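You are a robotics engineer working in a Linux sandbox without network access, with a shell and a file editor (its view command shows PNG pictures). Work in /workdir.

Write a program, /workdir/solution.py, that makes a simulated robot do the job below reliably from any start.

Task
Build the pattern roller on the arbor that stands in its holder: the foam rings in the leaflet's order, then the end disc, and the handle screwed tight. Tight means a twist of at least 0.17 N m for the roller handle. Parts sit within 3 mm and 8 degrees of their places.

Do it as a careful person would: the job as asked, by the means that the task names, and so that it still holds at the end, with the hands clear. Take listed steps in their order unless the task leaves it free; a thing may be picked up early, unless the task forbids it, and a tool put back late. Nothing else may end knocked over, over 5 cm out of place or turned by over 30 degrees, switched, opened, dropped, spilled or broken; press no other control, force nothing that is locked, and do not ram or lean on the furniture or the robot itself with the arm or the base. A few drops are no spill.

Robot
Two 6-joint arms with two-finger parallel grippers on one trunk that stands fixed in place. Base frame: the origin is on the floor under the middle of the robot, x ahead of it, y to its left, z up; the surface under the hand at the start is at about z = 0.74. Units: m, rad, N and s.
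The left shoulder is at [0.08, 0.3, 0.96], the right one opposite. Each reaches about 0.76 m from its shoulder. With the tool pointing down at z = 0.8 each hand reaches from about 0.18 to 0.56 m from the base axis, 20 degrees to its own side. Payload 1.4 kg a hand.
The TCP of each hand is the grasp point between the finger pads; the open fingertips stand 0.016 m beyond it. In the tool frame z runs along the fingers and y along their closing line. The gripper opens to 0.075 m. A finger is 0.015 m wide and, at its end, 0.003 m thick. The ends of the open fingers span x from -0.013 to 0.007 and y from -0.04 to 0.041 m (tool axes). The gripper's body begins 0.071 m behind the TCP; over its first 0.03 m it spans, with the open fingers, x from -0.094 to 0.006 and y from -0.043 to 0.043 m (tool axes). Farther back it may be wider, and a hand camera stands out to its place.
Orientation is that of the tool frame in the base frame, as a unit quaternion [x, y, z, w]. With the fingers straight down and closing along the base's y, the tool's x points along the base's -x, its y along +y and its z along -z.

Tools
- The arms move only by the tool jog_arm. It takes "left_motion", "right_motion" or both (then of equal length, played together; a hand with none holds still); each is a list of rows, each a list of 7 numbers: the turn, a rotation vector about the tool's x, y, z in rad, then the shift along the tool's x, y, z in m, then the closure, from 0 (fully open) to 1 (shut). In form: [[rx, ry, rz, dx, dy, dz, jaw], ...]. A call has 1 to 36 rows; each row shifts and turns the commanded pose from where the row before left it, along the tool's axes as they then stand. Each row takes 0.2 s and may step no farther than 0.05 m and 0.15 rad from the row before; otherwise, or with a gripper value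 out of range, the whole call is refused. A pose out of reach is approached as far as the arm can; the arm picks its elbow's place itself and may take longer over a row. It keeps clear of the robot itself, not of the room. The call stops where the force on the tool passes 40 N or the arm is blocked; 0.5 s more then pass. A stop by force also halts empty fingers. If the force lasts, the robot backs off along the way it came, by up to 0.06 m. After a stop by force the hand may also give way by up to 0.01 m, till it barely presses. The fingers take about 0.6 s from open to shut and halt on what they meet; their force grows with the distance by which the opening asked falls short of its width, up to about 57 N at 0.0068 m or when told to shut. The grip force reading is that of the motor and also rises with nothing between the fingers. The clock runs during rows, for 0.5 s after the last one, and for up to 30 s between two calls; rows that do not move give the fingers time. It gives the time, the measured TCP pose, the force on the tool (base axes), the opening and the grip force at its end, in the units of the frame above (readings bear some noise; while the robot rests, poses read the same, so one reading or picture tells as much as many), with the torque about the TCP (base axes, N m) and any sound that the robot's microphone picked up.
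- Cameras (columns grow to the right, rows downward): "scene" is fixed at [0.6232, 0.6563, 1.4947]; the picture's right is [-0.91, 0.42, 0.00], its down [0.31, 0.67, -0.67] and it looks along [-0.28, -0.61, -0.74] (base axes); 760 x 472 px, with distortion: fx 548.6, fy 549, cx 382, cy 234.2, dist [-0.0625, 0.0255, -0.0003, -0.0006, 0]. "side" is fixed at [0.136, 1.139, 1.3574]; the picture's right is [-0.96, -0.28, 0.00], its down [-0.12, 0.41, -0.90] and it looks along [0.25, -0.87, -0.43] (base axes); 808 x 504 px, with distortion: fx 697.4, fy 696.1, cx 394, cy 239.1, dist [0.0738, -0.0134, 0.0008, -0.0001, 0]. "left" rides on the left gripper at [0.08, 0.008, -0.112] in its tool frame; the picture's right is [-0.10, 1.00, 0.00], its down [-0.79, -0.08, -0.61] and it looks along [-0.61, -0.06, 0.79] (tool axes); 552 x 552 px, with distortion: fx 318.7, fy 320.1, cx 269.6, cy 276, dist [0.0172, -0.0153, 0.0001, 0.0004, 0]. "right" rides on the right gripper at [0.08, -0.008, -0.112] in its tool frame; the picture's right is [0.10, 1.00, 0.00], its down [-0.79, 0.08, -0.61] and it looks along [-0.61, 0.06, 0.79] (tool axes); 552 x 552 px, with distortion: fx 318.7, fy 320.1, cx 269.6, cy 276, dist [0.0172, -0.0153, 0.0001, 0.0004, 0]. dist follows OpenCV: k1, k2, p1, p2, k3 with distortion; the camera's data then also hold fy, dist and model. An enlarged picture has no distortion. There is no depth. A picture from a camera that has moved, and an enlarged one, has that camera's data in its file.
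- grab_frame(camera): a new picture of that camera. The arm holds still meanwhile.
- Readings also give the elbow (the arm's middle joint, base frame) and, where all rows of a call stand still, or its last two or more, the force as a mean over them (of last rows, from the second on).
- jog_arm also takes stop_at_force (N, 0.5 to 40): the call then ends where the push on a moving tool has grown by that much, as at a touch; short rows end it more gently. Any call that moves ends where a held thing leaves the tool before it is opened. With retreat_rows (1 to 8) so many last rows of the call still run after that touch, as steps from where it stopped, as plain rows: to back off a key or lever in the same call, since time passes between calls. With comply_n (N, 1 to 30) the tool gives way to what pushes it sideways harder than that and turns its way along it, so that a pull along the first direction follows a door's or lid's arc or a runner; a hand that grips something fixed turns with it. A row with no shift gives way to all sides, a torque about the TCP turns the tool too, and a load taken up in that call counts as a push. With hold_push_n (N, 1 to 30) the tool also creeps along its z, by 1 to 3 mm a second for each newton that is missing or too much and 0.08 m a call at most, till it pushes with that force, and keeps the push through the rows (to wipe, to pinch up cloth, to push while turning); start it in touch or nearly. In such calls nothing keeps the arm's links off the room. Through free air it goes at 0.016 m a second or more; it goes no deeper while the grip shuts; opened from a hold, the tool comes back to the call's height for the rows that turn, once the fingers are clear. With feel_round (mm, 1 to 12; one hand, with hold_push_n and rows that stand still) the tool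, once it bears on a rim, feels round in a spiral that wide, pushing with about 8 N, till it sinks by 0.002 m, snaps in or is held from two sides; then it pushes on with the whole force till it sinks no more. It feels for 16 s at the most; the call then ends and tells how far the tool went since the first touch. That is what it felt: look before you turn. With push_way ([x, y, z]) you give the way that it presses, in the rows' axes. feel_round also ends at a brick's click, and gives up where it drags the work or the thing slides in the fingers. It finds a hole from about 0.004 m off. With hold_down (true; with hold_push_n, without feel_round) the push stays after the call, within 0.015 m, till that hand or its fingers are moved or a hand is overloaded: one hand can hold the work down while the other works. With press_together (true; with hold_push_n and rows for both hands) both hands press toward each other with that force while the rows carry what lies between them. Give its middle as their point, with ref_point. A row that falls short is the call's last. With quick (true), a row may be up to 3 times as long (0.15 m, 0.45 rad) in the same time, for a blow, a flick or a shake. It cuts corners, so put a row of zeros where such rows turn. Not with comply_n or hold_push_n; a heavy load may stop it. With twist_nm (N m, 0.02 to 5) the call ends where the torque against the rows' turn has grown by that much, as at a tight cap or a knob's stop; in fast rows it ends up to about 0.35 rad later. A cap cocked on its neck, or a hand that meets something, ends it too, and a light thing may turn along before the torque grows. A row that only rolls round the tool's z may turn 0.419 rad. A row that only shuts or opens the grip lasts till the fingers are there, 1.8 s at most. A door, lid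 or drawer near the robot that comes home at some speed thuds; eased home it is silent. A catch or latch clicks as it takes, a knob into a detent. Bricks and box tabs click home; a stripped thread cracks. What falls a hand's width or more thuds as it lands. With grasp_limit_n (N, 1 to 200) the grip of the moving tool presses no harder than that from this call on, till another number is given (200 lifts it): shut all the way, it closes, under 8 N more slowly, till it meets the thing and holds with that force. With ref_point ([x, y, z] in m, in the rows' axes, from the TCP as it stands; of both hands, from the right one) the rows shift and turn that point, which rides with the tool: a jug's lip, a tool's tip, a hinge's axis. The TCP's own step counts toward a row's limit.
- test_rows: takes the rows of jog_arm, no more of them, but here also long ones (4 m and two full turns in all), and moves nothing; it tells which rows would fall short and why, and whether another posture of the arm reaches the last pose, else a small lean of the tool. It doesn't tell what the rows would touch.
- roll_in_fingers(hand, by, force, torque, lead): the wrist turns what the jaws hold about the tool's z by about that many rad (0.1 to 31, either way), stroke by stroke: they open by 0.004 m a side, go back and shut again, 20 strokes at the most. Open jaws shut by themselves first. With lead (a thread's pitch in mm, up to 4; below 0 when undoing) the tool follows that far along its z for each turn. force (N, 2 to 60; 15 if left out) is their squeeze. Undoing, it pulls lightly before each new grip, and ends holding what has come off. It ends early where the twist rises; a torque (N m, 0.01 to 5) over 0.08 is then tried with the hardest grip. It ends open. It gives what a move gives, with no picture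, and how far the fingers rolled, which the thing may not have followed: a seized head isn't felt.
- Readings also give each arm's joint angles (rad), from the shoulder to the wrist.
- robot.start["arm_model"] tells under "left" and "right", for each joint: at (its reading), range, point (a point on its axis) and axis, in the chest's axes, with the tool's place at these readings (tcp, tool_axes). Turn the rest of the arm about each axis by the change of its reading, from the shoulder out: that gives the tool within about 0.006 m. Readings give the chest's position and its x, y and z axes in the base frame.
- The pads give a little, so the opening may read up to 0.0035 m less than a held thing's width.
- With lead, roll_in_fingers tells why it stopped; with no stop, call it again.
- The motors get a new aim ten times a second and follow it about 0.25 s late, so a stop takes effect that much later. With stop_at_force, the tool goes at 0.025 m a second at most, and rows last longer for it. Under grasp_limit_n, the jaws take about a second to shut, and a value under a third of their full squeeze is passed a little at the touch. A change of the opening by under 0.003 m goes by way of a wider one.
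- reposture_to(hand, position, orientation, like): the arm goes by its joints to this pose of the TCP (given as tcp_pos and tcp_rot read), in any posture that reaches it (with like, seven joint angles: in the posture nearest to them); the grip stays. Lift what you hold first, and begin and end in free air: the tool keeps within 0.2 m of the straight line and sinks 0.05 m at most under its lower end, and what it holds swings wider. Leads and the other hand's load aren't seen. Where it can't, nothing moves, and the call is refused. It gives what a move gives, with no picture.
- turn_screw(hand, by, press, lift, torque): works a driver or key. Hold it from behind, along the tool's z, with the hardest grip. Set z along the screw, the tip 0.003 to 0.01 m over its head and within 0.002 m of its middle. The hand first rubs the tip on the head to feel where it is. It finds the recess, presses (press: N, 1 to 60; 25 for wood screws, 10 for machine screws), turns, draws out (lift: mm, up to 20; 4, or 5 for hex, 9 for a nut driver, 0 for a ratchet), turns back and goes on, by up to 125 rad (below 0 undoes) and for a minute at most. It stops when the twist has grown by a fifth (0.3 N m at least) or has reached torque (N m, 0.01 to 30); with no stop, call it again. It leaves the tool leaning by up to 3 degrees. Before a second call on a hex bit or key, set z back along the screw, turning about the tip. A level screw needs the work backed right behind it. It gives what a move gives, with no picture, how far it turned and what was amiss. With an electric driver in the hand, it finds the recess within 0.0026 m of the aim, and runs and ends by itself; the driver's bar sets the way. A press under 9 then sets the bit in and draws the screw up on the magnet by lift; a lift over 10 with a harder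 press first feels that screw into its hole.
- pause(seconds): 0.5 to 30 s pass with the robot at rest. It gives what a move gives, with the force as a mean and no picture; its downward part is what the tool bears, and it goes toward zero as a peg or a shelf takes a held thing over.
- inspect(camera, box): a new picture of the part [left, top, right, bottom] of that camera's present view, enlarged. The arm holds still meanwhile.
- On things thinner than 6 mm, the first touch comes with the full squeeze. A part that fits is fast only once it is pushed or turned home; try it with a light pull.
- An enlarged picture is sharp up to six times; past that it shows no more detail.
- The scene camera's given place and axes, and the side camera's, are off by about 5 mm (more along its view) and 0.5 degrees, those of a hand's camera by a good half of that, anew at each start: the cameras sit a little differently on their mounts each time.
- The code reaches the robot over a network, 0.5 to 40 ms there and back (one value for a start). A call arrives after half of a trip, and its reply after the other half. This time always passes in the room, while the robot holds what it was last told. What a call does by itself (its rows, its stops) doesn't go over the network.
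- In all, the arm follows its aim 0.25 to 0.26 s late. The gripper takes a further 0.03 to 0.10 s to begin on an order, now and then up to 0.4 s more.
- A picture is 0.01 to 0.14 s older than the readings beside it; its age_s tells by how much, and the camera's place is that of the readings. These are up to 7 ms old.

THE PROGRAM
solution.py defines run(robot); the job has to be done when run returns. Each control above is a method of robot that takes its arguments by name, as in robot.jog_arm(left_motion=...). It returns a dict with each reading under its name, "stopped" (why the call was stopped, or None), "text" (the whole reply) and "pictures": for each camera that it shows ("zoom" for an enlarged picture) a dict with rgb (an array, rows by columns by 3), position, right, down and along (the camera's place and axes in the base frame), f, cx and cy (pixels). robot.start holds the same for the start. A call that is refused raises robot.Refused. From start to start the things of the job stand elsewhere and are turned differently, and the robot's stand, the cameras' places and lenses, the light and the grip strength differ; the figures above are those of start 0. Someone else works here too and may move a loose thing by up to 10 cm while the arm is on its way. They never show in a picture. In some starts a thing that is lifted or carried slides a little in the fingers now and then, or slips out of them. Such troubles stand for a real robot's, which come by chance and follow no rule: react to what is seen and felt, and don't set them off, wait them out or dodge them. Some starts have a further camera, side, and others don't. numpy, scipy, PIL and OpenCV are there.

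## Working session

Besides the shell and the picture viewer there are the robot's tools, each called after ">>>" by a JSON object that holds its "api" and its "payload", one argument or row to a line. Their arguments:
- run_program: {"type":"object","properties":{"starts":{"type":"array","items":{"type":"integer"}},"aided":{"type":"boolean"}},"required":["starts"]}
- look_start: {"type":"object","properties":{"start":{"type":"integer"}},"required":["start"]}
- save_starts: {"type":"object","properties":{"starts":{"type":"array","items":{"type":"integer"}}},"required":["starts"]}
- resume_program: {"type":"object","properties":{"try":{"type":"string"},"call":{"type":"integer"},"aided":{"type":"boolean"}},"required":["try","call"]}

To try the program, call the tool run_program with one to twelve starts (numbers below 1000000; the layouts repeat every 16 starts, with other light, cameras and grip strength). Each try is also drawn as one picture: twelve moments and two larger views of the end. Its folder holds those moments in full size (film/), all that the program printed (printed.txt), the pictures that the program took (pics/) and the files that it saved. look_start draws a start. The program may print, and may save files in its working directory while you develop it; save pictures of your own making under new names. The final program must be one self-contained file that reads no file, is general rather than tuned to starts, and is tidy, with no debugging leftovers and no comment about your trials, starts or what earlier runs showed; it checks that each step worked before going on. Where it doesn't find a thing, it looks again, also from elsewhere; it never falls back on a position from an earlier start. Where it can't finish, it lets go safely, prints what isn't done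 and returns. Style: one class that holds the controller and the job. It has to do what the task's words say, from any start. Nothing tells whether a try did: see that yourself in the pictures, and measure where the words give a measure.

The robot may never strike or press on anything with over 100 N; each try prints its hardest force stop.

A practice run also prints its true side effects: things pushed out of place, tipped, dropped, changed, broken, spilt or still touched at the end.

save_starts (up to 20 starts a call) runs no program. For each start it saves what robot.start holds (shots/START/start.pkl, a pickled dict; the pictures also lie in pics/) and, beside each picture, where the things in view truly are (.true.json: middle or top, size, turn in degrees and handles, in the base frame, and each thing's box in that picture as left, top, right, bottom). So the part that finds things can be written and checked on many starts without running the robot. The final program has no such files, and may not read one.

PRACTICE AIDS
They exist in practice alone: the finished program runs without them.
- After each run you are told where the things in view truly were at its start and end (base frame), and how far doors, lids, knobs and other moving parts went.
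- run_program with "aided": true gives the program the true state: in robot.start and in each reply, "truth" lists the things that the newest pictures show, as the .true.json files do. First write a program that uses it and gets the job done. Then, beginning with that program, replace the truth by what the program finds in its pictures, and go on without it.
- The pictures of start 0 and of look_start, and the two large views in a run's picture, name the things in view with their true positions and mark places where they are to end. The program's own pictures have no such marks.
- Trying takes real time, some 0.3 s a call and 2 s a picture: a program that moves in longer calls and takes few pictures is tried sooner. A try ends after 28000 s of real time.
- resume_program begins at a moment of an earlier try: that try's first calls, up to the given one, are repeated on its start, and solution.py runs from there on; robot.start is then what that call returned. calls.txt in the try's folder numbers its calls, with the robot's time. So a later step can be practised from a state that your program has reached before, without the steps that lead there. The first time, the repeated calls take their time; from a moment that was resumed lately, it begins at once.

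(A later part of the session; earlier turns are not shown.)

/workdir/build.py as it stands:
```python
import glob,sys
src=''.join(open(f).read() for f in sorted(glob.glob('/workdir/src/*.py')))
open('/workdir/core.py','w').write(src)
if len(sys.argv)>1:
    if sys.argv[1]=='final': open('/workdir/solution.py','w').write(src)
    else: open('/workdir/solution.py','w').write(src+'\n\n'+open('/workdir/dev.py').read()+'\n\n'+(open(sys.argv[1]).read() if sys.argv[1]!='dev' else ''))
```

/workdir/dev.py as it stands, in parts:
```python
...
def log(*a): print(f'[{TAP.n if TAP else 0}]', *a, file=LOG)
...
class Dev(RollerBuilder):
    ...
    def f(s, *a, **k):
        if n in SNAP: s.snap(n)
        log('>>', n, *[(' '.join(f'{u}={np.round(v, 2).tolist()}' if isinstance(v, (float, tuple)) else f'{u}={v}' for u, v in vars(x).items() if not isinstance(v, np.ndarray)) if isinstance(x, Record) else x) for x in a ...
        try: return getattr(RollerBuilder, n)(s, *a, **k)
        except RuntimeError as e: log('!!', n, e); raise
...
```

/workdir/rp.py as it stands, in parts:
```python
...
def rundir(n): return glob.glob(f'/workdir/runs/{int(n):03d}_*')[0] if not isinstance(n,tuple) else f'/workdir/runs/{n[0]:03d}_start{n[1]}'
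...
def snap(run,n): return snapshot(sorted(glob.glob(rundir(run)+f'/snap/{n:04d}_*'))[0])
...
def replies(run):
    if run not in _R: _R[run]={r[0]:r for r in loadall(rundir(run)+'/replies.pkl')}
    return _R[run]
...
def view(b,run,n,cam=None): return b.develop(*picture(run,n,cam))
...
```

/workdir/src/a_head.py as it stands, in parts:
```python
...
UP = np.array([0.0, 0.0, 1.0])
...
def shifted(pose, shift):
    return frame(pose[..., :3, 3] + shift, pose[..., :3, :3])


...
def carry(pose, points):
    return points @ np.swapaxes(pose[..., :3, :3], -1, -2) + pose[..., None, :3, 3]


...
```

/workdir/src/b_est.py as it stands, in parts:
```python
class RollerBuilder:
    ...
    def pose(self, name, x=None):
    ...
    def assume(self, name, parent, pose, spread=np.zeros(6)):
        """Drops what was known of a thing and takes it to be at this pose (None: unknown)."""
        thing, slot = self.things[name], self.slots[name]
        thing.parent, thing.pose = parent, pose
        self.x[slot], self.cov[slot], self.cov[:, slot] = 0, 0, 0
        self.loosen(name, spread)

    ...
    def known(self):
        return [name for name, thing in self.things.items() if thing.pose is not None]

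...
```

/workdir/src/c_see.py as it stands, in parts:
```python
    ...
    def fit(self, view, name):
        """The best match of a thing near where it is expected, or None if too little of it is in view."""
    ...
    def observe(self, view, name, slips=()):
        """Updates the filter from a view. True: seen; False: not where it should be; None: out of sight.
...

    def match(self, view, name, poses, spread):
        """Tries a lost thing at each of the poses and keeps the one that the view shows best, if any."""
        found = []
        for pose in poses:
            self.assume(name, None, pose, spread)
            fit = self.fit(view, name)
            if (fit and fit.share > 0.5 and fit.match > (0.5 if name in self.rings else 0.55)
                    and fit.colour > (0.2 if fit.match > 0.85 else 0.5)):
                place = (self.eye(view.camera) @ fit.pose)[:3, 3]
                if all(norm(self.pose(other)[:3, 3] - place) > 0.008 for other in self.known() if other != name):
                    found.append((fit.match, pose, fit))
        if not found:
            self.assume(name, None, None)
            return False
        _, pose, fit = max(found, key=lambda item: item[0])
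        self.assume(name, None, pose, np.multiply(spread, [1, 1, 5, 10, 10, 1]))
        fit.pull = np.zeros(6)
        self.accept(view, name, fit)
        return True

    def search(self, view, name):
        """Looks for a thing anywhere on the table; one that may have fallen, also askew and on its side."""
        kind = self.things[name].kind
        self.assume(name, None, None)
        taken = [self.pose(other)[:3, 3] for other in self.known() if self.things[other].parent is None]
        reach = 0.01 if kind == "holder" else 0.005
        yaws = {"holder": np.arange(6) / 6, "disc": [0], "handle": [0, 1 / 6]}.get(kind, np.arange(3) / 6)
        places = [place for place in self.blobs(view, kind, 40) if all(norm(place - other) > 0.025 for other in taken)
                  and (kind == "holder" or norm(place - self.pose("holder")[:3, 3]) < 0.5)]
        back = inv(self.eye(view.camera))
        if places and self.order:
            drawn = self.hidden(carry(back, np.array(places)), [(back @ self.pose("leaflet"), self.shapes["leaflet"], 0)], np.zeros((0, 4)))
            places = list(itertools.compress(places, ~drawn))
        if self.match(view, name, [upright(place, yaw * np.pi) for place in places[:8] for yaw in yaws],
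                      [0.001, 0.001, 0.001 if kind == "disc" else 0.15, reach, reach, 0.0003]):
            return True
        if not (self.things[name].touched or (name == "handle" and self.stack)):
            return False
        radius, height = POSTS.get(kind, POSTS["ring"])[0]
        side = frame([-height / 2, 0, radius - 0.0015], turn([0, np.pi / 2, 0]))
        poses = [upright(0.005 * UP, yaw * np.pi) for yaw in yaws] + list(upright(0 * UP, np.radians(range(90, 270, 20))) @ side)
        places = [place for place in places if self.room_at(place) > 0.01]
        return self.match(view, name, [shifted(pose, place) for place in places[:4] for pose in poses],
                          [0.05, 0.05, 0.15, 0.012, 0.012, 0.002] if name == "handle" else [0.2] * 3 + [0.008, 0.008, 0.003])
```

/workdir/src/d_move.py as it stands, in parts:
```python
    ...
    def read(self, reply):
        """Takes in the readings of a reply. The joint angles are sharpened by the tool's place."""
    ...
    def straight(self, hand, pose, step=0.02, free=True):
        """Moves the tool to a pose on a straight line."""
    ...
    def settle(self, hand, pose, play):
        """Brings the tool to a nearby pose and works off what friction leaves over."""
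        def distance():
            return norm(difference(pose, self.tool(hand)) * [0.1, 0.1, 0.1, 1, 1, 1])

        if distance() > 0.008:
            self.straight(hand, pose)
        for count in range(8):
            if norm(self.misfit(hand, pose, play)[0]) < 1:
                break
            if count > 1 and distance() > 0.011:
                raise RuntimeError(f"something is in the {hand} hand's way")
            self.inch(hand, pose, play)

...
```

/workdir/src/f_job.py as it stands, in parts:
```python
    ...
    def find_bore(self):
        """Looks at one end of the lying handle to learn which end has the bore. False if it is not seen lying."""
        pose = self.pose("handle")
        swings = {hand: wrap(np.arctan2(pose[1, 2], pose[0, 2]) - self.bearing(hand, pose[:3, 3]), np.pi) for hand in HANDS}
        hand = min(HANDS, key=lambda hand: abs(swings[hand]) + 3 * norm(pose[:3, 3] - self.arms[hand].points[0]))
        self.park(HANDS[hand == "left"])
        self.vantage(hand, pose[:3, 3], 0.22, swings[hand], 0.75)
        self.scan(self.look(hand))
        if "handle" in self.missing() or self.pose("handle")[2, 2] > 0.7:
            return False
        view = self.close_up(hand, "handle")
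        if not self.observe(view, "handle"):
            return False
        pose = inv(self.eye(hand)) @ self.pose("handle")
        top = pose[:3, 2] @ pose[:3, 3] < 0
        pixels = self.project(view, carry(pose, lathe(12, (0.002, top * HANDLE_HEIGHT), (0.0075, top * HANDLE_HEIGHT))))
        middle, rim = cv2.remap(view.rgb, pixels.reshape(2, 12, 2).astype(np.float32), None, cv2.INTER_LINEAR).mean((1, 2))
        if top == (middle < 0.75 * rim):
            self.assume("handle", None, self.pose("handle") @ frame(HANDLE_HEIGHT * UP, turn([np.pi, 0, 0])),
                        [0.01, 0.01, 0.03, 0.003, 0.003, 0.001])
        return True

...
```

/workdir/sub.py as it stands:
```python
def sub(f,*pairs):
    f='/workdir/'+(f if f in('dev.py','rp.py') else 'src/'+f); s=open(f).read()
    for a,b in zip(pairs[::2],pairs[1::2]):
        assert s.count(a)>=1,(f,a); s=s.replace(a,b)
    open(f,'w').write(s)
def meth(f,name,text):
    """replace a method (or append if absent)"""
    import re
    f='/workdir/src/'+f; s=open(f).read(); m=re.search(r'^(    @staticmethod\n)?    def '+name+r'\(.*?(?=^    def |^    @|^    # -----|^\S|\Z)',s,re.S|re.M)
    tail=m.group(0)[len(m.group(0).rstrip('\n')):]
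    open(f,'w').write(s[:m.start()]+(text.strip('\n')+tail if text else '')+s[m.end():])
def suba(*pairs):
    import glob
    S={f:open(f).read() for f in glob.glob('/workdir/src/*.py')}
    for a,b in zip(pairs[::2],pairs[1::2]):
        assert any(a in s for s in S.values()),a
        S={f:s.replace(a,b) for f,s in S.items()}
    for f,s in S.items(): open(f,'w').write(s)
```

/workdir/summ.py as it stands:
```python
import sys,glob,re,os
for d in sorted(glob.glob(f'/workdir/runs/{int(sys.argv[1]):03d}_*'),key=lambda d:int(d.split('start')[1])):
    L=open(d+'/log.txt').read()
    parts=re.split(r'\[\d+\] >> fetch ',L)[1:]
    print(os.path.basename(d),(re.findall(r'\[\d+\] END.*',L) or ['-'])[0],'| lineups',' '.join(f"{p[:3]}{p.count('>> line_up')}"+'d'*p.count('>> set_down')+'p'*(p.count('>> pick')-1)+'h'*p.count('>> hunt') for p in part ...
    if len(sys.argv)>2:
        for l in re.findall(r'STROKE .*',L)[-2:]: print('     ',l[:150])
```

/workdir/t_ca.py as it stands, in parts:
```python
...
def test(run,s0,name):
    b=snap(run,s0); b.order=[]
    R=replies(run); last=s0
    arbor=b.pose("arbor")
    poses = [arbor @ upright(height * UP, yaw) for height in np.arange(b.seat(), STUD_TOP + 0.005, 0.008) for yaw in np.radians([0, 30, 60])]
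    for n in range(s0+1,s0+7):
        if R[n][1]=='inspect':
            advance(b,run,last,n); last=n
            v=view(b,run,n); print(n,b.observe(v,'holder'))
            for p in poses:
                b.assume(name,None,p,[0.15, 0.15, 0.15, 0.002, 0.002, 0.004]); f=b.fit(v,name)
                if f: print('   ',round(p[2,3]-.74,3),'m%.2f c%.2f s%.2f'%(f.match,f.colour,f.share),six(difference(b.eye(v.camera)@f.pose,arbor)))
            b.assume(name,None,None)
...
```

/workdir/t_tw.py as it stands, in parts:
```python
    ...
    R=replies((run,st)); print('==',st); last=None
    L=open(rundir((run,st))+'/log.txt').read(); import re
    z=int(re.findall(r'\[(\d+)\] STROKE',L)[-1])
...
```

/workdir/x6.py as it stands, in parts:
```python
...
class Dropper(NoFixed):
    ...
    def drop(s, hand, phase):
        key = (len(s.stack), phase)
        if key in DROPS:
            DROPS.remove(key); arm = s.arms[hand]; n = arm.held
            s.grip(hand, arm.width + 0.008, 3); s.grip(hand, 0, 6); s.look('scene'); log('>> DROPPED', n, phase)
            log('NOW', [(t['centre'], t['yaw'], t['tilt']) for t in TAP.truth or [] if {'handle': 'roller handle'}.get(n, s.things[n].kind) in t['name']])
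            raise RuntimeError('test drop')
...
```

```bash
cd /workdir && cat > t_false.py <<'E'
from rp import *
import re,time
for run,st in [(21,48),(21,50),(21,59),(21,52),(21,56),(21,61),(21,53),(21,49),(21,54)]+[(18,int(d.split('start')[1])) for d in glob.glob('runs/018_*')]:
    L=open(rundir((run,st))+'/log.txt').read()
    if 'DROPPED' not in L: continue
    hits=re.findall(r'\[(\d+)\]\s+search (\w+) (.*) True \[(.*)\]',L[L.index('DROPPED'):])
    snaps=sorted(int(os.path.basename(f)[:4]) for f in glob.glob(rundir((run,st))+'/snap/*'))
    c=0
    for n,cam,name,pos in hits:
        n=int(n); pos=np.array(pos.split(),float)
        if pos[2]<741: continue
        c+=1
        if c>6: break
        s=[x for x in snaps if x>=n]
        if not s or s[0]>n+1: continue
        b=snap((run,st),s[0]); 
        if name not in b.known(): continue
        if s[0]>n and replies((run,st))[s[0]][1]=='jog_arm': continue
        v=view(b,(run,st),n); f=b.fit(v,name)
        T=[t for t in replies((run,st))[n][3]['truth'] if {'handle':'roller handle'}.get(name,b.things[name].kind) in t['name']]
        mid=carry(b.pose(name),UP*(0.03 if name=='handle' else .008))[0]
        e=min([norm(mid-t['centre']) for t in T] or [9])
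        if f: print(run,st,n,cam,name,pos,'TRUE ' if e<.015 else 'false','m%.2f c%.2f s%.2f'%(f.match,f.colour,f.share),flush=True)
E
timeout 550 python3 t_false.py
```

```text
21 48 37 scene dotted ring 2 [427.6  64.3 744.1] TRUE  m0.87 c1.00 s0.98
21 48 317 scene diamond ring 2 [511.6  -3.4 762.4] false m0.84 c1.00 s0.49
21 48 327 scene diamond ring 2 [521.3 -23.1 762.5] false m0.64 c1.00 s0.81
21 48 333 scene diamond ring 2 [519.3 -19.5 762.4] false m0.58 c1.00 s0.63
21 50 112 left ribbed ring 1 [573.5 381.3 765.5] false m0.68 c0.78 s0.72
21 50 157 side ribbed ring 2 [557.6 281.3 761.7] false m0.41 c0.88 s0.60
21 50 179 side ribbed ring 2 [560.2 299.0 762.1] false m0.43 c0.88 s0.56
21 50 217 left ribbed ring 2 [ 659.5 -105.9  762.5] false m0.56 c0.92 s0.50
21 59 166 left diamond ring 2 [677.5 248.8 745.0] false m0.61 c0.74 s0.70
21 59 198 side diamond ring 2 [437.5 413.6 762.5] false m0.23 c1.00 s0.56
21 59 209 side diamond ring 2 [447.9 384.0 762.2] false m0.63 c1.00 s0.50
21 59 284 left diamond ring 2 [678.9 256.6 745.0] false m0.68 c1.00 s0.67
21 59 294 scene diamond ring 2 [571.7 -11.2 762.5] false m0.44 c0.62 s0.52
21 49 279 right diamond ring 2 [593.7 488.0 762.5] false m0.66 c1.00 s0.50
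21 49 307 right diamond ring 2 [597.9 496.1 762.5] false m0.58 c1.00 s0.81
21 49 335 right diamond ring 2 [602.3 500.8 762.5] false m0.69 c1.00 s0.69
18 63 133 left diamond ring 1 [ 654.0 -204.2  761.0] TRUE  m0.69 c1.00 s1.00
18 49 100 scene diamond ring 2 [341.0 273.7 762.1] TRUE  m0.79 c1.00 s1.00
18 49 288 left disc [846.4 404.7 744.2] false m0.57 c0.72 s1.00
18 48 247 left disc [726.0 -15.3 758.5] false m0.62 c0.54 s1.00
18 50 206 right dotted ring 2 [754.2 265.7 745.0] false m0.72 c1.00 s0.72
18 50 260 right dotted ring 2 [779.2 217.2 762.5] false m0.99 c1.00 s0.62
18 56 88 left diamond ring 2 [772.1  66.9 762.5] false m0.80 c1.00 s0.75
18 56 266 left disc [819.7  21.6 758.0] false m0.59 c0.76 s1.00
18 52 264 left disc [708.8 321.0 758.1] false m0.58 c1.00 s0.55
18 51 140 left diamond ring 1 [737.3  98.1 745.0] false m0.71 c1.00 s0.56
18 51 157 left diamond ring 1 [914.2 -28.6 745.1] false m0.81 c1.00 s0.67
18 59 254 left disc [886.9 -38.4 758.3] false m0.67 c0.94 s1.00
18 53 333 left handle [631.1 -65.1 752.3] TRUE  m0.56 c0.99 s1.00
18 61 250 left dotted ring 2 [518.3 -31.5 744.7] TRUE  m0.89 c1.00 s0.87
18 54 241 right dotted ring 2 [791.8 205.3 745.1] false m0.73 c1.00 s0.97
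18 62 40 right dotted ring 1 [ 545.1 -332.0  744.4] TRUE  m0.91 c0.90 s0.66
```

```bash
cd /workdir && python3 - <<'E'
from sub import *
suba('def match(self, view, name, poses, spread):','def match(self, view, name, poses, spread, least=0.0):',
'''            if (fit and fit.share > 0.5 and fit.match > (0.5 if name in self.rings else 0.55)
''','''            if (fit and fit.share > 0.5 and fit.match > max(0.5 if name in self.rings else 0.55, least / fit.share)
''',
'''        return self.match(view, name, [shifted(pose, place) for place in places[:4] for pose in poses],
                          [0.05, 0.05, 0.15, 0.012, 0.012, 0.002] if name == "handle" else [0.2] * 3 + [0.008, 0.008, 0.003])
''','''        spread = [0.05, 0.05, 0.15, 0.012, 0.012, 0.002] if name == "handle" else [0.2, 0.2, 0.2, 0.008, 0.008, 0.003]
        return self.match(view, name, [shifted(pose, place) for place in places[:4] for pose in poses], spread, 0.53)
''',
'''        if not self.observe(view, "handle"):
            return False
        pose = inv''','''        if not self.observe(view, "handle", [[0.1, 0.1, 0.2, 0.008, 0.008, 0.002]]):
            self.assume("handle", None, None)
            return False
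        pose = inv''',
'''        if distance() > 0.008:
            self.straight(hand, pose)''','''        if distance() > 0.008:
            self.straight(hand, pose, 0.008)''')
E
python3 build.py dev; rm -rf runs/018_*
```

```text
(no output)
```

>>> {"api": "run_program", "payload": {
  "starts": [76,77,78,79,87,92,93,94,95,89,83,84]
}}

```text
start 76: the program ran to its end; ended at 900 s after 369 calls; force stops 0; side effects: none; picture: runs/022_start76/film.png
truly, at the start (base frame, m): dotted ring middle [0.489, 0.117, 0.748], turned 51.0 degrees; ribbed ring middle [0.367, -0.139, 0.748], turned 154.0 degrees; diamond pattern ring middle [0.391, 0.26, 0.748], turned 139.0 degrees; striped ring middle [0.548, -0.262, 0.748], turned 12.0 degrees; diamond pattern ring middle [0.577, -0.182, 0.748], turned -115.0 degrees; ribbed ring middle [0.613, 0.036, 0.748], turned 13.0 degrees; dotted ring middle [0.52, 0.205, 0.748], turned -12.0 degrees; end disc middle [0.435, 0.012, 0.745], turned -141.0 degrees; roller handle middle [0.324, 0.017, 0.77], turned -92.0 degrees; roller arbor middle [0.51, -0.05, 0.847], turned -90.0 degrees; bed rest middle [0.505, 0.29, 0.763], turned 0.0 degrees; red clamp block middle [0.505, 0.349, 0.751], turned -90.0 degrees; white spacer block middle [0.505, 0.407, 0.762], turned -90.0 degrees; hand wheel middle [0.603, 0.323, 0.774], turned -180.0 degrees; ball castor middle [0.45, -0.404, 0.759], turned 90.0 degrees
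truly, at the end (base frame, m): dotted ring middle [0.51, -0.05, 0.819], turned 1.0 degrees; ribbed ring middle [0.51, -0.05, 0.835], turned -179.0 degrees; diamond pattern ring middle [0.51, -0.05, 0.883], turned 88.0 degrees; striped ring middle [0.51, -0.05, 0.867], turned -1.0 degrees; diamond pattern ring middle [0.51, -0.05, 0.851], turned -89.0 degrees; ribbed ring middle [0.51, -0.05, 0.899], turned -4.0 degrees; dotted ring middle [0.51, -0.049, 0.915], turned -95.0 degrees; end disc middle [0.51, -0.049, 0.928], turned -93.0 degrees; roller handle middle [0.51, -0.05, 0.963], turned -118.0 degrees; white spacer block middle [0.505, 0.407, 0.762], turned -90.0 degrees; black saddle block middle [0.505, 0.465, 0.752], turned -90.0 degrees; ball castor middle [0.45, -0.516, 0.759], turned 90.0 degrees; ball castor middle [0.45, -0.46, 0.759], turned 90.0 degrees; red clamp block middle [0.505, 0.349, 0.751], turned -90.0 degrees; ball castor middle [0.45, -0.404, 0.759], turned 90.0 degrees; bed rest middle [0.505, 0.29, 0.763], turned 0.0 degrees
The roller is built and its handle is tight.

start 77: the program ran to its end; ended at 1086 s after 476 calls; force stops 0; side effects: none; picture: runs/022_start77/film.png
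truly, at the start (base frame, m): dotted ring middle [0.376, -0.05, 0.748], turned 67.0 degrees; ribbed ring middle [0.547, -0.147, 0.748], turned 12.0 degrees; diamond pattern ring middle [0.689, -0.072, 0.748], turned -32.0 degrees; striped ring middle [0.656, 0.035, 0.748], turned 142.0 degrees; diamond pattern ring middle [0.423, -0.277, 0.748], turned -116.0 degrees; ribbed ring middle [0.552, 0.242, 0.748], turned -23.0 degrees; dotted ring middle [0.384, 0.17, 0.748], turned 80.0 degrees; end disc middle [0.704, 0.143, 0.745], turned 145.0 degrees; roller handle middle [0.534, 0.138, 0.77], turned -113.0 degrees; roller arbor middle [0.56, 0.0, 0.847], turned -90.0 degrees; ball castor middle [0.5, -0.354, 0.759], turned 90.0 degrees; white spacer block middle [0.555, 0.457, 0.762], turned -90.0 degrees; black saddle block middle [0.555, 0.515, 0.752], turned -90.0 degrees; red clamp block middle [0.555, 0.399, 0.751], turned -90.0 degrees; bed rest middle [0.555, 0.34, 0.763], turned 0.0 degrees; ball castor middle [0.5, -0.41, 0.759], turned 90.0 degrees
truly, at the end (base frame, m): dotted ring middle [0.56, 0.0, 0.915], turned -6.0 degrees; ribbed ring middle [0.56, 0.001, 0.835], turned 90.0 degrees; diamond pattern ring middle [0.56, 0.0, 0.883], turned -3.0 degrees; striped ring middle [0.56, 0.0, 0.867], turned 177.0 degrees; diamond pattern ring middle [0.56, 0.001, 0.851], turned -92.0 degrees; ribbed ring middle [0.56, 0.0, 0.899], turned -5.0 degrees; dotted ring middle [0.56, 0.0, 0.819], turned -1.0 degrees; end disc middle [0.56, 0.0, 0.928], turned 130.0 degrees; roller handle middle [0.56, 0.0, 0.963], turned -130.0 degrees; ball castor middle [0.5, -0.466, 0.759], turned 90.0 degrees; ball castor middle [0.5, -0.41, 0.759], turned 90.0 degrees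; ball castor middle [0.5, -0.354, 0.759], turned 90.0 degrees; ball castor middle [0.56, -0.438, 0.759], turned 90.0 degrees; baren sole middle [0.55, -0.6, 0.784], turned -90.0 degrees; ball castor middle [0.56, -0.382, 0.759], turned 90.0 degrees
The roller is built and its handle is tight.

start 78: the program ran to its end; ended at 762 s after 334 calls; force stops 0; side effects: none; picture: runs/022_start78/film.png
truly, at the start (base frame, m): dotted ring middle [0.414, -0.512, 0.748], turned 110.0 degrees; ribbed ring middle [0.387, -0.597, 0.748], turned -59.0 degrees; diamond pattern ring middle [0.446, -0.084, 0.748], turned 48.0 degrees; striped ring middle [0.43, -0.234, 0.748], turned 94.0 degrees; diamond pattern ring middle [0.549, -0.484, 0.748], turned -10.0 degrees; ribbed ring middle [0.582, -0.053, 0.748], turned -46.0 degrees; dotted ring middle [0.67, -0.198, 0.748], turned -5.0 degrees; end disc middle [0.65, -0.353, 0.745], turned -87.0 degrees; roller handle middle [0.576, -0.293, 0.77], turned -176.0 degrees; roller arbor middle [0.502, -0.361, 0.847], turned -135.0 degrees; ball castor middle [0.209, -0.569, 0.759], turned 45.0 degrees; ball castor middle [0.232, -0.631, 0.759], turned 45.0 degrees; ball castor middle [0.17, -0.608, 0.759], turned 45.0 degrees; ball castor middle [0.192, -0.67, 0.759], turned 45.0 degrees
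truly, at the end (base frame, m): dotted ring middle [0.501, -0.36, 0.819], turned 136.0 degrees; ribbed ring middle [0.502, -0.36, 0.835], turned -44.0 degrees; diamond pattern ring middle [0.502, -0.36, 0.851], turned 46.0 degrees; striped ring middle [0.502, -0.361, 0.867], turned 46.0 degrees; diamond pattern ring middle [0.502, -0.36, 0.883], turned -46.0 degrees; ribbed ring middle [0.502, -0.361, 0.899], turned -47.0 degrees; dotted ring middle [0.502, -0.36, 0.915], turned -48.0 degrees; end disc middle [0.502, -0.36, 0.928], turned -65.0 degrees; roller handle middle [0.502, -0.36, 0.963], turned -90.0 degrees; ball castor middle [0.209, -0.569, 0.759], turned 45.0 degrees; ball castor middle [0.232, -0.631, 0.759], turned 45.0 degrees; ball castor middle [0.17, -0.608, 0.759], turned 45.0 degrees; roller arbor middle [0.502, -0.36, 0.847], turned -135.0 degrees; ball castor middle [0.192, -0.67, 0.759], turned 45.0 degrees; ball castor middle [0.13, -0.648, 0.759], turned 45.0 degrees; baren sole middle [0.07, -0.778, 0.784], turned -135.0 degrees
The roller is built and its handle is tight.

start 79: the program ran to its end; ended at 877 s after 366 calls; force stops 0; side effects: none; picture: runs/022_start79/film.png
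truly, at the start (base frame, m): dotted ring middle [0.451, 0.042, 0.748], turned -52.0 degrees; ribbed ring middle [0.325, 0.05, 0.748], turned -126.0 degrees; diamond pattern ring middle [0.461, 0.419, 0.748], turned -169.0 degrees; striped ring middle [0.468, 0.24, 0.748], turned -156.0 degrees; diamond pattern ring middle [0.543, 0.057, 0.748], turned 61.0 degrees; ribbed ring middle [0.265, 0.213, 0.748], turned 6.0 degrees; dotted ring middle [0.554, 0.243, 0.748], turned 53.0 degrees; end disc middle [0.54, -0.06, 0.745], turned 125.0 degrees; roller handle middle [0.469, -0.041, 0.77], turned 102.0 degrees; ball castor middle [0.4, -0.316, 0.759], turned 90.0 degrees; ball castor middle [0.4, -0.26, 0.759], turned 90.0 degrees; ball castor middle [0.46, -0.288, 0.759], turned 90.0 degrees; ball castor middle [0.46, -0.232, 0.759], turned 90.0 degrees; ball castor middle [0.4, -0.204, 0.759], turned 90.0 degrees; baren sole middle [0.45, -0.45, 0.784], turned -90.0 degrees; roller arbor middle [0.46, 0.15, 0.847], turned -90.0 degrees
truly, at the end (base frame, m): dotted ring middle [0.46, 0.15, 0.915], turned -5.0 degrees; ribbed ring middle [0.46, 0.151, 0.835], turned -90.0 degrees; diamond pattern ring middle [0.46, 0.15, 0.851], turned 90.0 degrees; striped ring middle [0.46, 0.15, 0.867], turned -91.0 degrees; diamond pattern ring middle [0.46, 0.15, 0.883], turned -3.0 degrees; ribbed ring middle [0.46, 0.15, 0.899], turned 86.0 degrees; dotted ring middle [0.46, 0.151, 0.819], turned 0.0 degrees; end disc middle [0.46, 0.151, 0.928], turned 120.0 degrees; roller handle middle [0.46, 0.15, 0.963], turned 133.0 degrees; baren sole middle [0.45, -0.45, 0.784], turned -90.0 degrees; bed rest middle [0.455, 0.49, 0.763], turned 0.0 degrees; ball castor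 middle [0.4, -0.316, 0.759], turned 90.0 degrees; red clamp block middle [0.455, 0.549, 0.751], turned -90.0 degrees; white spacer block middle [0.455, 0.607, 0.762], turned -90.0 degrees; ball castor middle [0.4, -0.26, 0.759], turned 90.0 degrees; ball castor middle [0.46, -0.288, 0.759], turned 90.0 degrees
The roller is built and its handle is tight.

start 87: the program ran to its end; ended at 1015 s after 372 calls; force stops 0; side effects: none; picture: runs/022_start87/film.png
truly, at the start (base frame, m): dotted ring middle [0.478, -0.126, 0.748], turned 144.0 degrees; ribbed ring middle [0.584, -0.181, 0.748], turned -24.0 degrees; diamond pattern ring middle [0.583, 0.114, 0.748], turned 171.0 degrees; striped ring middle [0.564, -0.042, 0.748], turned 157.0 degrees; diamond pattern ring middle [0.477, -0.281, 0.748], turned 18.0 degrees; ribbed ring middle [0.53, 0.217, 0.748], turned -84.0 degrees; dotted ring middle [0.371, 0.141, 0.748], turned -66.0 degrees; end disc middle [0.344, -0.054, 0.745], turned -82.0 degrees; roller handle middle [0.318, -0.113, 0.77], turned 171.0 degrees; roller arbor middle [0.46, -0.05, 0.847], turned -90.0 degrees; ball castor middle [0.4, -0.404, 0.759], turned 90.0 degrees; bed rest middle [0.455, 0.29, 0.763], turned 0.0 degrees; ball castor middle [0.4, -0.46, 0.759], turned 90.0 degrees; ball castor middle [0.46, -0.432, 0.759], turned 90.0 degrees; red clamp block middle [0.455, 0.349, 0.751], turned -90.0 degrees; hand wheel middle [0.553, 0.323, 0.774], turned -180.0 degrees
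truly, at the end (base frame, m): dotted ring middle [0.46, -0.05, 0.915], turned 85.0 degrees; ribbed ring middle [0.46, -0.05, 0.835], turned -1.0 degrees; diamond pattern ring middle [0.46, -0.05, 0.883], turned 176.0 degrees; striped ring middle [0.46, -0.05, 0.867], turned 178.0 degrees; diamond pattern ring middle [0.46, -0.05, 0.851], turned 88.0 degrees; ribbed ring middle [0.46, -0.05, 0.899], turned 176.0 degrees; dotted ring middle [0.46, -0.05, 0.819], turned -90.0 degrees; end disc middle [0.46, -0.05, 0.928], turned -48.0 degrees; roller handle middle [0.46, -0.05, 0.963], turned 111.0 degrees; white spacer block middle [0.455, 0.407, 0.762], turned -90.0 degrees; black saddle block middle [0.455, 0.465, 0.752], turned -90.0 degrees; red clamp block middle [0.455, 0.349, 0.751], turned -90.0 degrees; bed rest middle [0.455, 0.29, 0.763], turned 0.0 degrees; thumb nut middle [0.55, 0.465, 0.747], turned 90.0 degrees; press base middle [0.53, 0.6, 0.801], turned -90.0 degrees; thumb nut middle [0.55, 0.403, 0.747], turned 90.0 degrees
Trouble: the right arm fell short: stopped in row 9 (right hand): the held thing left the tool; the commanded pose is now the measured one
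The roller is built and its handle is tight.

start 92: the program ran to its end; ended at 970 s after 392 calls; force stops 0; side effects: none; picture: runs/022_start92/film.png
truly, at the start (base frame, m): dotted ring middle [0.489, 0.117, 0.748], turned 51.0 degrees; ribbed ring middle [0.367, -0.139, 0.748], turned 153.0 degrees; diamond pattern ring middle [0.391, 0.26, 0.748], turned 139.0 degrees; striped ring middle [0.548, -0.262, 0.748], turned 12.0 degrees; diamond pattern ring middle [0.577, -0.182, 0.748], turned -115.0 degrees; ribbed ring middle [0.613, 0.036, 0.748], turned 13.0 degrees; dotted ring middle [0.52, 0.205, 0.748], turned -12.0 degrees; end disc middle [0.435, 0.012, 0.745], turned -141.0 degrees; roller handle middle [0.324, 0.017, 0.77], turned -92.0 degrees; ball castor middle [0.45, -0.404, 0.759], turned 90.0 degrees; ball castor middle [0.45, -0.46, 0.759], turned 90.0 degrees; ball castor middle [0.51, -0.432, 0.759], turned 90.0 degrees; ball castor middle [0.51, -0.488, 0.759], turned 90.0 degrees; ball castor middle [0.45, -0.516, 0.759], turned 90.0 degrees; roller arbor middle [0.51, -0.05, 0.847], turned -90.0 degrees; bed rest middle [0.505, 0.29, 0.763], turned 0.0 degrees
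truly, at the end (base frame, m): dotted ring middle [0.51, -0.05, 0.819], turned 0.0 degrees; ribbed ring middle [0.51, -0.051, 0.899], turned 86.0 degrees; diamond pattern ring middle [0.51, -0.05, 0.883], turned 87.0 degrees; striped ring middle [0.51, -0.05, 0.867], turned -2.0 degrees; diamond pattern ring middle [0.51, -0.05, 0.851], turned -92.0 degrees; ribbed ring middle [0.51, -0.05, 0.835], turned -2.0 degrees; dotted ring middle [0.51, -0.05, 0.915], turned -95.0 degrees; end disc middle [0.51, -0.05, 0.928], turned -90.0 degrees; roller handle middle [0.51, -0.05, 0.963], turned -133.0 degrees; ball castor middle [0.45, -0.46, 0.759], turned 90.0 degrees; ball castor middle [0.45, -0.516, 0.759], turned 90.0 degrees; ball castor middle [0.45, -0.404, 0.759], turned 90.0 degrees; ball castor middle [0.51, -0.488, 0.759], turned 90.0 degrees; ball castor middle [0.51, -0.432, 0.759], turned 90.0 degrees; baren sole middle [0.5, -0.65, 0.784], turned -90.0 degrees
The roller is built and its handle is tight.

start 93: the program ran to its end; ended at 1035 s after 445 calls; force stops 0; side effects: none; picture: runs/022_start93/film.png
truly, at the start (base frame, m): dotted ring middle [0.376, -0.05, 0.748], turned 67.0 degrees; ribbed ring middle [0.547, -0.147, 0.748], turned 12.0 degrees; diamond pattern ring middle [0.689, -0.072, 0.748], turned -32.0 degrees; striped ring middle [0.656, 0.035, 0.748], turned 142.0 degrees; diamond pattern ring middle [0.423, -0.277, 0.748], turned -116.0 degrees; ribbed ring middle [0.552, 0.242, 0.748], turned -23.0 degrees; dotted ring middle [0.384, 0.17, 0.748], turned 80.0 degrees; end disc middle [0.704, 0.143, 0.745], turned 145.0 degrees; roller handle middle [0.534, 0.138, 0.77], turned -113.0 degrees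; white spacer block middle [0.555, 0.457, 0.762], turned -90.0 degrees; roller arbor middle [0.56, 0.0, 0.847], turned -90.0 degrees; black saddle block middle [0.555, 0.515, 0.752], turned -90.0 degrees; red clamp block middle [0.555, 0.399, 0.751], turned -90.0 degrees; bed rest middle [0.555, 0.34, 0.763], turned 0.0 degrees; ball castor middle [0.5, -0.354, 0.759], turned 90.0 degrees
truly, at the end (base frame, m): dotted ring middle [0.56, 0.0, 0.915], turned -5.0 degrees; ribbed ring middle [0.561, 0.001, 0.835], turned 89.0 degrees; diamond pattern ring middle [0.56, 0.0, 0.883], turned -3.0 degrees; striped ring middle [0.561, 0.001, 0.867], turned 178.0 degrees; diamond pattern ring middle [0.56, 0.001, 0.851], turned -91.0 degrees; ribbed ring middle [0.561, 0.001, 0.899], turned -3.0 degrees; dotted ring middle [0.561, 0.0, 0.819], turned -1.0 degrees; end disc middle [0.56, 0.0, 0.928], turned 124.0 degrees; roller handle middle [0.56, 0.0, 0.963], turned -128.0 degrees; ball castor middle [0.5, -0.466, 0.759], turned 90.0 degrees; ball castor middle [0.5, -0.41, 0.759], turned 90.0 degrees; ball castor middle [0.5, -0.354, 0.759], turned 90.0 degrees; ball castor middle [0.56, -0.438, 0.759], turned 90.0 degrees; white spacer block middle [0.555, 0.457, 0.762], turned -90.0 degrees; baren sole middle [0.55, -0.6, 0.784], turned -90.0 degrees; black saddle block middle [0.555, 0.515, 0.752], turned -90.0 degrees
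The roller is built and its handle is tight.

start 94: the program ran to its end; ended at 821 s after 334 calls; force stops 0; side effects: none; picture: runs/022_start94/film.png
truly, at the start (base frame, m): dotted ring middle [0.414, -0.512, 0.748], turned 110.0 degrees; ribbed ring middle [0.387, -0.597, 0.748], turned -59.0 degrees; diamond pattern ring middle [0.446, -0.084, 0.748], turned 48.0 degrees; striped ring middle [0.43, -0.233, 0.748], turned 94.0 degrees; diamond pattern ring middle [0.549, -0.484, 0.748], turned -10.0 degrees; ribbed ring middle [0.582, -0.053, 0.748], turned -46.0 degrees; dotted ring middle [0.67, -0.198, 0.748], turned -5.0 degrees; end disc middle [0.651, -0.353, 0.745], turned -87.0 degrees; roller handle middle [0.576, -0.293, 0.77], turned -176.0 degrees; roller arbor middle [0.502, -0.361, 0.847], turned -135.0 degrees; ball castor middle [0.209, -0.569, 0.759], turned 45.0 degrees; ball castor middle [0.17, -0.608, 0.759], turned 45.0 degrees; ball castor middle [0.232, -0.631, 0.759], turned 45.0 degrees; ball castor middle [0.13, -0.648, 0.759], turned 45.0 degrees; ball castor middle [0.192, -0.67, 0.759], turned 45.0 degrees
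truly, at the end (base frame, m): dotted ring middle [0.502, -0.361, 0.819], turned 136.0 degrees; ribbed ring middle [0.502, -0.361, 0.835], turned -45.0 degrees; diamond pattern ring middle [0.502, -0.36, 0.851], turned 45.0 degrees; striped ring middle [0.503, -0.36, 0.867], turned 45.0 degrees; diamond pattern ring middle [0.502, -0.361, 0.883], turned -46.0 degrees; ribbed ring middle [0.502, -0.361, 0.899], turned -48.0 degrees; dotted ring middle [0.502, -0.36, 0.915], turned -49.0 degrees; end disc middle [0.503, -0.361, 0.928], turned -63.0 degrees; roller handle middle [0.502, -0.361, 0.963], turned -91.0 degrees; ball castor middle [0.209, -0.569, 0.759], turned 45.0 degrees; ball castor middle [0.232, -0.631, 0.759], turned 45.0 degrees; ball castor middle [0.17, -0.608, 0.759], turned 45.0 degrees; roller arbor middle [0.502, -0.361, 0.847], turned -135.0 degrees; ball castor middle [0.192, -0.67, 0.759], turned 45.0 degrees; ball castor middle [0.13, -0.648, 0.759], turned 45.0 degrees; baren sole middle [0.071, -0.778, 0.784], turned -135.0 degrees
The roller is built and its handle is tight.

start 95: the program ran to its end; ended at 809 s after 340 calls; force stops 0; side effects: none; picture: runs/022_start95/film.png
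truly, at the start (base frame, m): dotted ring middle [0.451, 0.042, 0.748], turned -52.0 degrees; ribbed ring middle [0.325, 0.05, 0.748], turned -126.0 degrees; diamond pattern ring middle [0.461, 0.419, 0.748], turned -169.0 degrees; striped ring middle [0.468, 0.24, 0.748], turned -156.0 degrees; diamond pattern ring middle [0.543, 0.057, 0.748], turned 61.0 degrees; ribbed ring middle [0.265, 0.213, 0.748], turned 6.0 degrees; dotted ring middle [0.554, 0.243, 0.748], turned 53.0 degrees; end disc middle [0.54, -0.06, 0.745], turned 125.0 degrees; roller handle middle [0.469, -0.041, 0.77], turned 102.0 degrees; ball castor middle [0.4, -0.316, 0.759], turned 90.0 degrees; ball castor middle [0.4, -0.26, 0.759], turned 90.0 degrees; ball castor middle [0.46, -0.288, 0.759], turned 90.0 degrees; ball castor middle [0.46, -0.232, 0.759], turned 90.0 degrees; ball castor middle [0.4, -0.204, 0.759], turned 90.0 degrees; baren sole middle [0.45, -0.45, 0.784], turned -90.0 degrees; roller arbor middle [0.46, 0.15, 0.847], turned -90.0 degrees
truly, at the end (base frame, m): dotted ring middle [0.46, 0.15, 0.915], turned -6.0 degrees; ribbed ring middle [0.46, 0.15, 0.835], turned -91.0 degrees; diamond pattern ring middle [0.46, 0.15, 0.883], turned 86.0 degrees; striped ring middle [0.46, 0.15, 0.867], turned -93.0 degrees; diamond pattern ring middle [0.46, 0.15, 0.851], turned -2.0 degrees; ribbed ring middle [0.46, 0.15, 0.899], turned 85.0 degrees; dotted ring middle [0.46, 0.15, 0.819], turned -1.0 degrees; end disc middle [0.459, 0.15, 0.928], turned 119.0 degrees; roller handle middle [0.46, 0.15, 0.963], turned 122.0 degrees; baren sole middle [0.45, -0.45, 0.784], turned -90.0 degrees; bed rest middle [0.455, 0.49, 0.763], turned 0.0 degrees; ball castor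 middle [0.4, -0.316, 0.759], turned 90.0 degrees; red clamp block middle [0.455, 0.549, 0.751], turned -90.0 degrees; white spacer block middle [0.455, 0.607, 0.762], turned -90.0 degrees; ball castor middle [0.4, -0.26, 0.759], turned 90.0 degrees; ball castor middle [0.46, -0.288, 0.759], turned 90.0 degrees
The roller is built and its handle is tight.

start 89: the program ran to its end; ended at 934 s after 383 calls; force stops 0; side effects: none; picture: runs/022_start89/film.png
truly, at the start (base frame, m): dotted ring middle [0.539, 0.149, 0.748], turned 5.0 degrees; ribbed ring middle [0.599, 0.068, 0.748], turned 12.0 degrees; diamond pattern ring middle [0.59, 0.245, 0.748], turned -106.0 degrees; striped ring middle [0.584, -0.024, 0.748], turned 41.0 degrees; diamond pattern ring middle [0.485, -0.193, 0.748], turned -83.0 degrees; ribbed ring middle [0.368, 0.267, 0.748], turned 106.0 degrees; dotted ring middle [0.444, -0.027, 0.748], turned -13.0 degrees; end disc middle [0.706, -0.145, 0.745], turned -54.0 degrees; roller handle middle [0.401, -0.145, 0.77], turned 119.0 degrees; ball castor middle [0.45, -0.416, 0.759], turned 90.0 degrees; ball castor middle [0.45, -0.36, 0.759], turned 90.0 degrees; ball castor middle [0.45, -0.304, 0.759], turned 90.0 degrees; white spacer block middle [0.505, 0.507, 0.762], turned -90.0 degrees; baren sole middle [0.5, -0.55, 0.784], turned -90.0 degrees; ball castor middle [0.51, -0.388, 0.759], turned 90.0 degrees; bed rest middle [0.505, 0.39, 0.763], turned 0.0 degrees
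truly, at the end (base frame, m): dotted ring middle [0.51, 0.05, 0.915], turned 85.0 degrees; ribbed ring middle [0.51, 0.05, 0.899], turned -4.0 degrees; diamond pattern ring middle [0.51, 0.05, 0.851], turned -93.0 degrees; striped ring middle [0.51, 0.05, 0.867], turned -3.0 degrees; diamond pattern ring middle [0.51, 0.05, 0.883], turned -3.0 degrees; ribbed ring middle [0.51, 0.05, 0.835], turned 89.0 degrees; dotted ring middle [0.511, 0.05, 0.819], turned -91.0 degrees; end disc middle [0.51, 0.05, 0.928], turned -27.0 degrees; roller handle middle [0.51, 0.05, 0.963], turned 111.0 degrees; white spacer block middle [0.505, 0.507, 0.762], turned -90.0 degrees; red clamp block middle [0.505, 0.449, 0.751], turned -90.0 degrees; bed rest middle [0.505, 0.39, 0.763], turned 0.0 degrees; black saddle block middle [0.505, 0.565, 0.752], turned -90.0 degrees; ball castor middle [0.45, -0.416, 0.759], turned 90.0 degrees; baren sole middle [0.5, -0.55, 0.784], turned -90.0 degrees; ball castor middle [0.45, -0.36, 0.759], turned 90.0 degrees
Trouble: the disc is not seen in the right hand
The roller is built and its handle is tight.

start 83: the program ran to its end; ended at 816 s after 322 calls; force stops 0; side effects: none; picture: runs/022_start83/film.png
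truly, at the start (base frame, m): dotted ring middle [0.363, 0.109, 0.748], turned 106.0 degrees; ribbed ring middle [0.639, -0.015, 0.748], turned -41.0 degrees; diamond pattern ring middle [0.31, 0.396, 0.748], turned -7.0 degrees; striped ring middle [0.692, 0.084, 0.748], turned -58.0 degrees; diamond pattern ring middle [0.434, 0.08, 0.748], turned -6.0 degrees; ribbed ring middle [0.568, 0.223, 0.748], turned 162.0 degrees; dotted ring middle [0.485, 0.409, 0.748], turned 156.0 degrees; end disc middle [0.684, 0.268, 0.745], turned 103.0 degrees; roller handle middle [0.527, 0.016, 0.77], turned 137.0 degrees; ball castor middle [0.45, -0.316, 0.759], turned 90.0 degrees; ball castor middle [0.45, -0.26, 0.759], turned 90.0 degrees; ball castor middle [0.45, -0.204, 0.759], turned 90.0 degrees; ball castor middle [0.51, -0.288, 0.759], turned 90.0 degrees; ball castor middle [0.51, -0.232, 0.759], turned 90.0 degrees; baren sole middle [0.5, -0.45, 0.784], turned -90.0 degrees; roller arbor middle [0.51, 0.15, 0.847], turned -90.0 degrees
truly, at the end (base frame, m): dotted ring middle [0.511, 0.15, 0.819], turned 90.0 degrees; ribbed ring middle [0.51, 0.15, 0.899], turned -3.0 degrees; diamond pattern ring middle [0.51, 0.15, 0.851], turned -92.0 degrees; striped ring middle [0.511, 0.15, 0.867], turned -92.0 degrees; diamond pattern ring middle [0.51, 0.15, 0.883], turned -3.0 degrees; ribbed ring middle [0.511, 0.15, 0.835], turned 91.0 degrees; dotted ring middle [0.51, 0.15, 0.915], turned 85.0 degrees; end disc middle [0.51, 0.15, 0.928], turned 81.0 degrees; roller handle middle [0.51, 0.15, 0.963], turned 135.0 degrees; baren sole middle [0.5, -0.45, 0.784], turned -90.0 degrees; bed rest middle [0.505, 0.49, 0.763], turned 0.0 degrees; ball castor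 middle [0.45, -0.316, 0.759], turned 90.0 degrees; red clamp block middle [0.505, 0.549, 0.751], turned -90.0 degrees; white spacer block middle [0.505, 0.607, 0.762], turned -90.0 degrees; ball castor middle [0.45, -0.26, 0.759], turned 90.0 degrees; ball castor middle [0.51, -0.288, 0.759], turned 90.0 degrees
The roller is built and its handle is tight.

start 84: the program ran to its end; ended at 828 s after 342 calls; force stops 0; side effects: none; picture: runs/022_start84/film.png
truly, at the start (base frame, m): dotted ring middle [0.549, 0.361, 0.748], turned -112.0 degrees; ribbed ring middle [0.276, -0.171, 0.748], turned 163.0 degrees; diamond pattern ring middle [0.196, 0.212, 0.748], turned -44.0 degrees; striped ring middle [0.381, 0.048, 0.748], turned -137.0 degrees; diamond pattern ring middle [0.58, -0.177, 0.748], turned 94.0 degrees; ribbed ring middle [0.315, 0.324, 0.748], turned -39.0 degrees; dotted ring middle [0.292, 0.169, 0.748], turned -155.0 degrees; end disc middle [0.529, 0.236, 0.745], turned -48.0 degrees; roller handle middle [0.449, 0.045, 0.77], turned 20.0 degrees; ball castor middle [0.4, -0.31, 0.759], turned 90.0 degrees; ball castor middle [0.4, -0.254, 0.759], turned 90.0 degrees; ball castor middle [0.46, -0.282, 0.759], turned 90.0 degrees; ball castor middle [0.4, -0.366, 0.759], turned 90.0 degrees; ball castor middle [0.46, -0.338, 0.759], turned 90.0 degrees; baren sole middle [0.45, -0.5, 0.784], turned -90.0 degrees; roller arbor middle [0.46, 0.1, 0.847], turned -90.0 degrees
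truly, at the end (base frame, m): dotted ring middle [0.461, 0.101, 0.819], turned -179.0 degrees; ribbed ring middle [0.46, 0.1, 0.835], turned -178.0 degrees; diamond pattern ring middle [0.46, 0.1, 0.883], turned -91.0 degrees; striped ring middle [0.46, 0.1, 0.867], turned 179.0 degrees; diamond pattern ring middle [0.46, 0.1, 0.851], turned -180.0 degrees; ribbed ring middle [0.46, 0.1, 0.899], turned -3.0 degrees; dotted ring middle [0.46, 0.1, 0.915], turned -94.0 degrees; end disc middle [0.46, 0.1, 0.928], turned -65.0 degrees; roller handle middle [0.46, 0.1, 0.963], turned -43.0 degrees; bed rest middle [0.455, 0.44, 0.763], turned 0.0 degrees; red clamp block middle [0.455, 0.499, 0.751], turned -90.0 degrees; white spacer block middle [0.455, 0.557, 0.762], turned -90.0 degrees; black saddle block middle [0.455, 0.615, 0.752], turned -90.0 degrees; hand wheel middle [0.553, 0.473, 0.774], turned -180.0 degrees; baren sole middle [0.45, -0.5, 0.784], turned -90.0 degrees; ball castor middle [0.4, -0.366, 0.759], turned 90.0 degrees
The roller is built and its handle is tight.
```

```bash
cd /workdir; python3 summ.py 22; ./ol 22 87 | grep -B4 -A12 'left the tool' | head -30; ./ol 22 89 200 300; for s in 76 77 78 79 83 84 87 89 92 93 94 95; do echo -n "$s: "; grep 'STROKE ' runs/022_start$s/log.txt | tail -6 | awk '{printf "%s ",$6}'; grep GAP runs/022_start$s/log.txt | tail -1 | cut -c1-30; done
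```

```text
022_start76 [369] END 205 MB t=899.5 real=1717 cpu=190 | lineups dot1 rib1 dia1 str1 dia1 rib1 dot1 dis1ph han1
022_start77 [476] END 233 MB t=1086.3 real=1800 cpu=207 | lineups dot1 rib1 dia1 str1 dia1 rib1 dot1 dis1 han1
022_start78 [334] END 219 MB t=762.5 real=1426 cpu=153 | lineups dot1 rib1 dia1 str1 dia1 rib1 dot1 dis1 han1
022_start79 [366] END 212 MB t=876.9 real=1679 cpu=211 | lineups dot1 rib1 dia1 str1 dia1 rib1 dot1 dis1 han1
022_start83 [322] END 233 MB t=816.2 real=1624 cpu=205 | lineups dot1 rib1 dia1 str1 dia1 rib1 dot1 dis1 han1
022_start84 [342] END 233 MB t=828.4 real=1790 cpu=310 | lineups dot1 rib1 dia1 str1 dia1dp rib1 dot1 dis1 han1
022_start87 [372] END 227 MB t=1014.6 real=2335 cpu=584 | lineups dot1 rib1 dia0 dia1 str1 dia1 rib1 dot1 dis1 han1
022_start89 [383] END 236 MB t=934.0 real=1707 cpu=209 | lineups dot1 rib1 dia1 str1 dia1 rib1 dot1 dis1d dis1 han1
022_start92 [392] END 214 MB t=969.5 real=1711 cpu=213 | lineups dot1 rib1p dia1 str1 dia1 rib1h dot1 dis1 han1
022_start93 [445] END 215 MB t=1034.7 real=1797 cpu=207 | lineups dot1 rib1 dia1 str1 dia1p rib1 dot1 dis2 han1
022_start94 [334] END 223 MB t=820.8 real=1643 cpu=205 | lineups dot1 rib1 dia1 str1 dia1 rib1 dot1 dis1 han1
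022_start95 [340] END 218 MB t=809.3 real=1554 cpu=183 | lineups dot1 rib1 dia1 str1 dia1 rib1 dot1 dis1 han1
[43] >> fetch ribbed
[43] >> pick cost=0.0 ribbed ring 2 right [0.14, 0.44, 0.0] direct=True
[68] >> fetch diamond
[68] >> pick cost=0.05 diamond ring 1 right [-0.39, 0.44, 0.0] direct=True
[75] TEXT stopped in row 9 (right hand): the held thing left the tool; the commanded pose is now the measured one ['stopped in row
[76] !! pick the right arm fell short: stopped in row 9 (right hand): the held thing left the tool; the commanded pose is now the 
[76] >> free_hands
[79] >> check_arbor
[88] >> fetch diamond
[88] >> pick cost=0.06 diamond ring 1 right [-0.43, 0.44, 0.0] direct=True
[119] >> fetch striped
[119] >> pick cost=0.43 striped ring 1 right [0.56, 0.44, 0.0] direct=True
[143] >> fetch diamond
[143] >> pick cost=0.07 diamond ring 2 left [-0.86, 0.52, 0.0] direct=True
[171] >> fetch ribbed
[171] >> pick cost=0.23 ribbed ring 1 left [0.87, 0.52, 0.0] direct=True
[194] >> fetch dotted
[194] >> pick cost=0.57 dotted ring 2 right [1.71, 0.59, 0.0] direct=True
[213] !! mount the disc is not seen in the right hand
[213] >> free_hands
[217] >> set_down right
[224] >> check_arbor
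[224] >> fetch disc
[224] >> pick cost=0.02 disc left [-0.33, 0.52, 0.0] direct=True
[253] >> fetch handle
[253] >> pick cost=0.11 handle left [-0.54, 0.52, 0.0] direct=True
[261] >> start_thread left
[274] >> screw
76: 0.21 0.22 0.24 0.28 0.31 0.0 [365] GAP -0.30 [-0.6  0.3  0.
77: 0.15 0.16 0.28 0.34 0.34 -0.02 [471] GAP -0.22 [ 0.2 -0.2 -0.
78: 0.07 0.15 0.19 0.31 0.31 0.0 [330] GAP -0.12 [-0.4 -0.1  0.
79: 0.2 0.26 0.26 0.35 0.35 0.01 [362] GAP -0.27 [-0.1  0.1 -0.
83: 0.11 0.11 0.14 0.26 0.27 0.0 [318] GAP -0.18 [-0.1  0.4 -0.
84: 0.13 0.14 0.25 0.28 0.32 -0.05 [338] GAP -0.10 [-0.3  0.2 -0.
87: 0.19 0.2 0.22 0.27 0.31 -0.05 [368] GAP -0.06 [-0.0 -0.0  0.
89: 0.09 0.12 0.11 0.3 0.3 0.03 [379] GAP -0.19 [0.2 0.2 0.0] 
92: 0.06 0.15 0.17 0.31 0.32 -0.01 [388] GAP -0.06 [-0.0 -0.1  0.
93: 0.11 0.16 0.23 0.31 0.36 0.02 [441] GAP -0.33 [ 0.5 -0.5 -0.
94: 0.24 0.23 0.26 0.33 0.32 -0.03 [330] GAP -0.26 [-0.4 -0.1  0.
95: 0.23 0.15 0.19 0.29 0.34 -0.01 [336] GAP -0.12 [-0.3 -0.1 -0.
```

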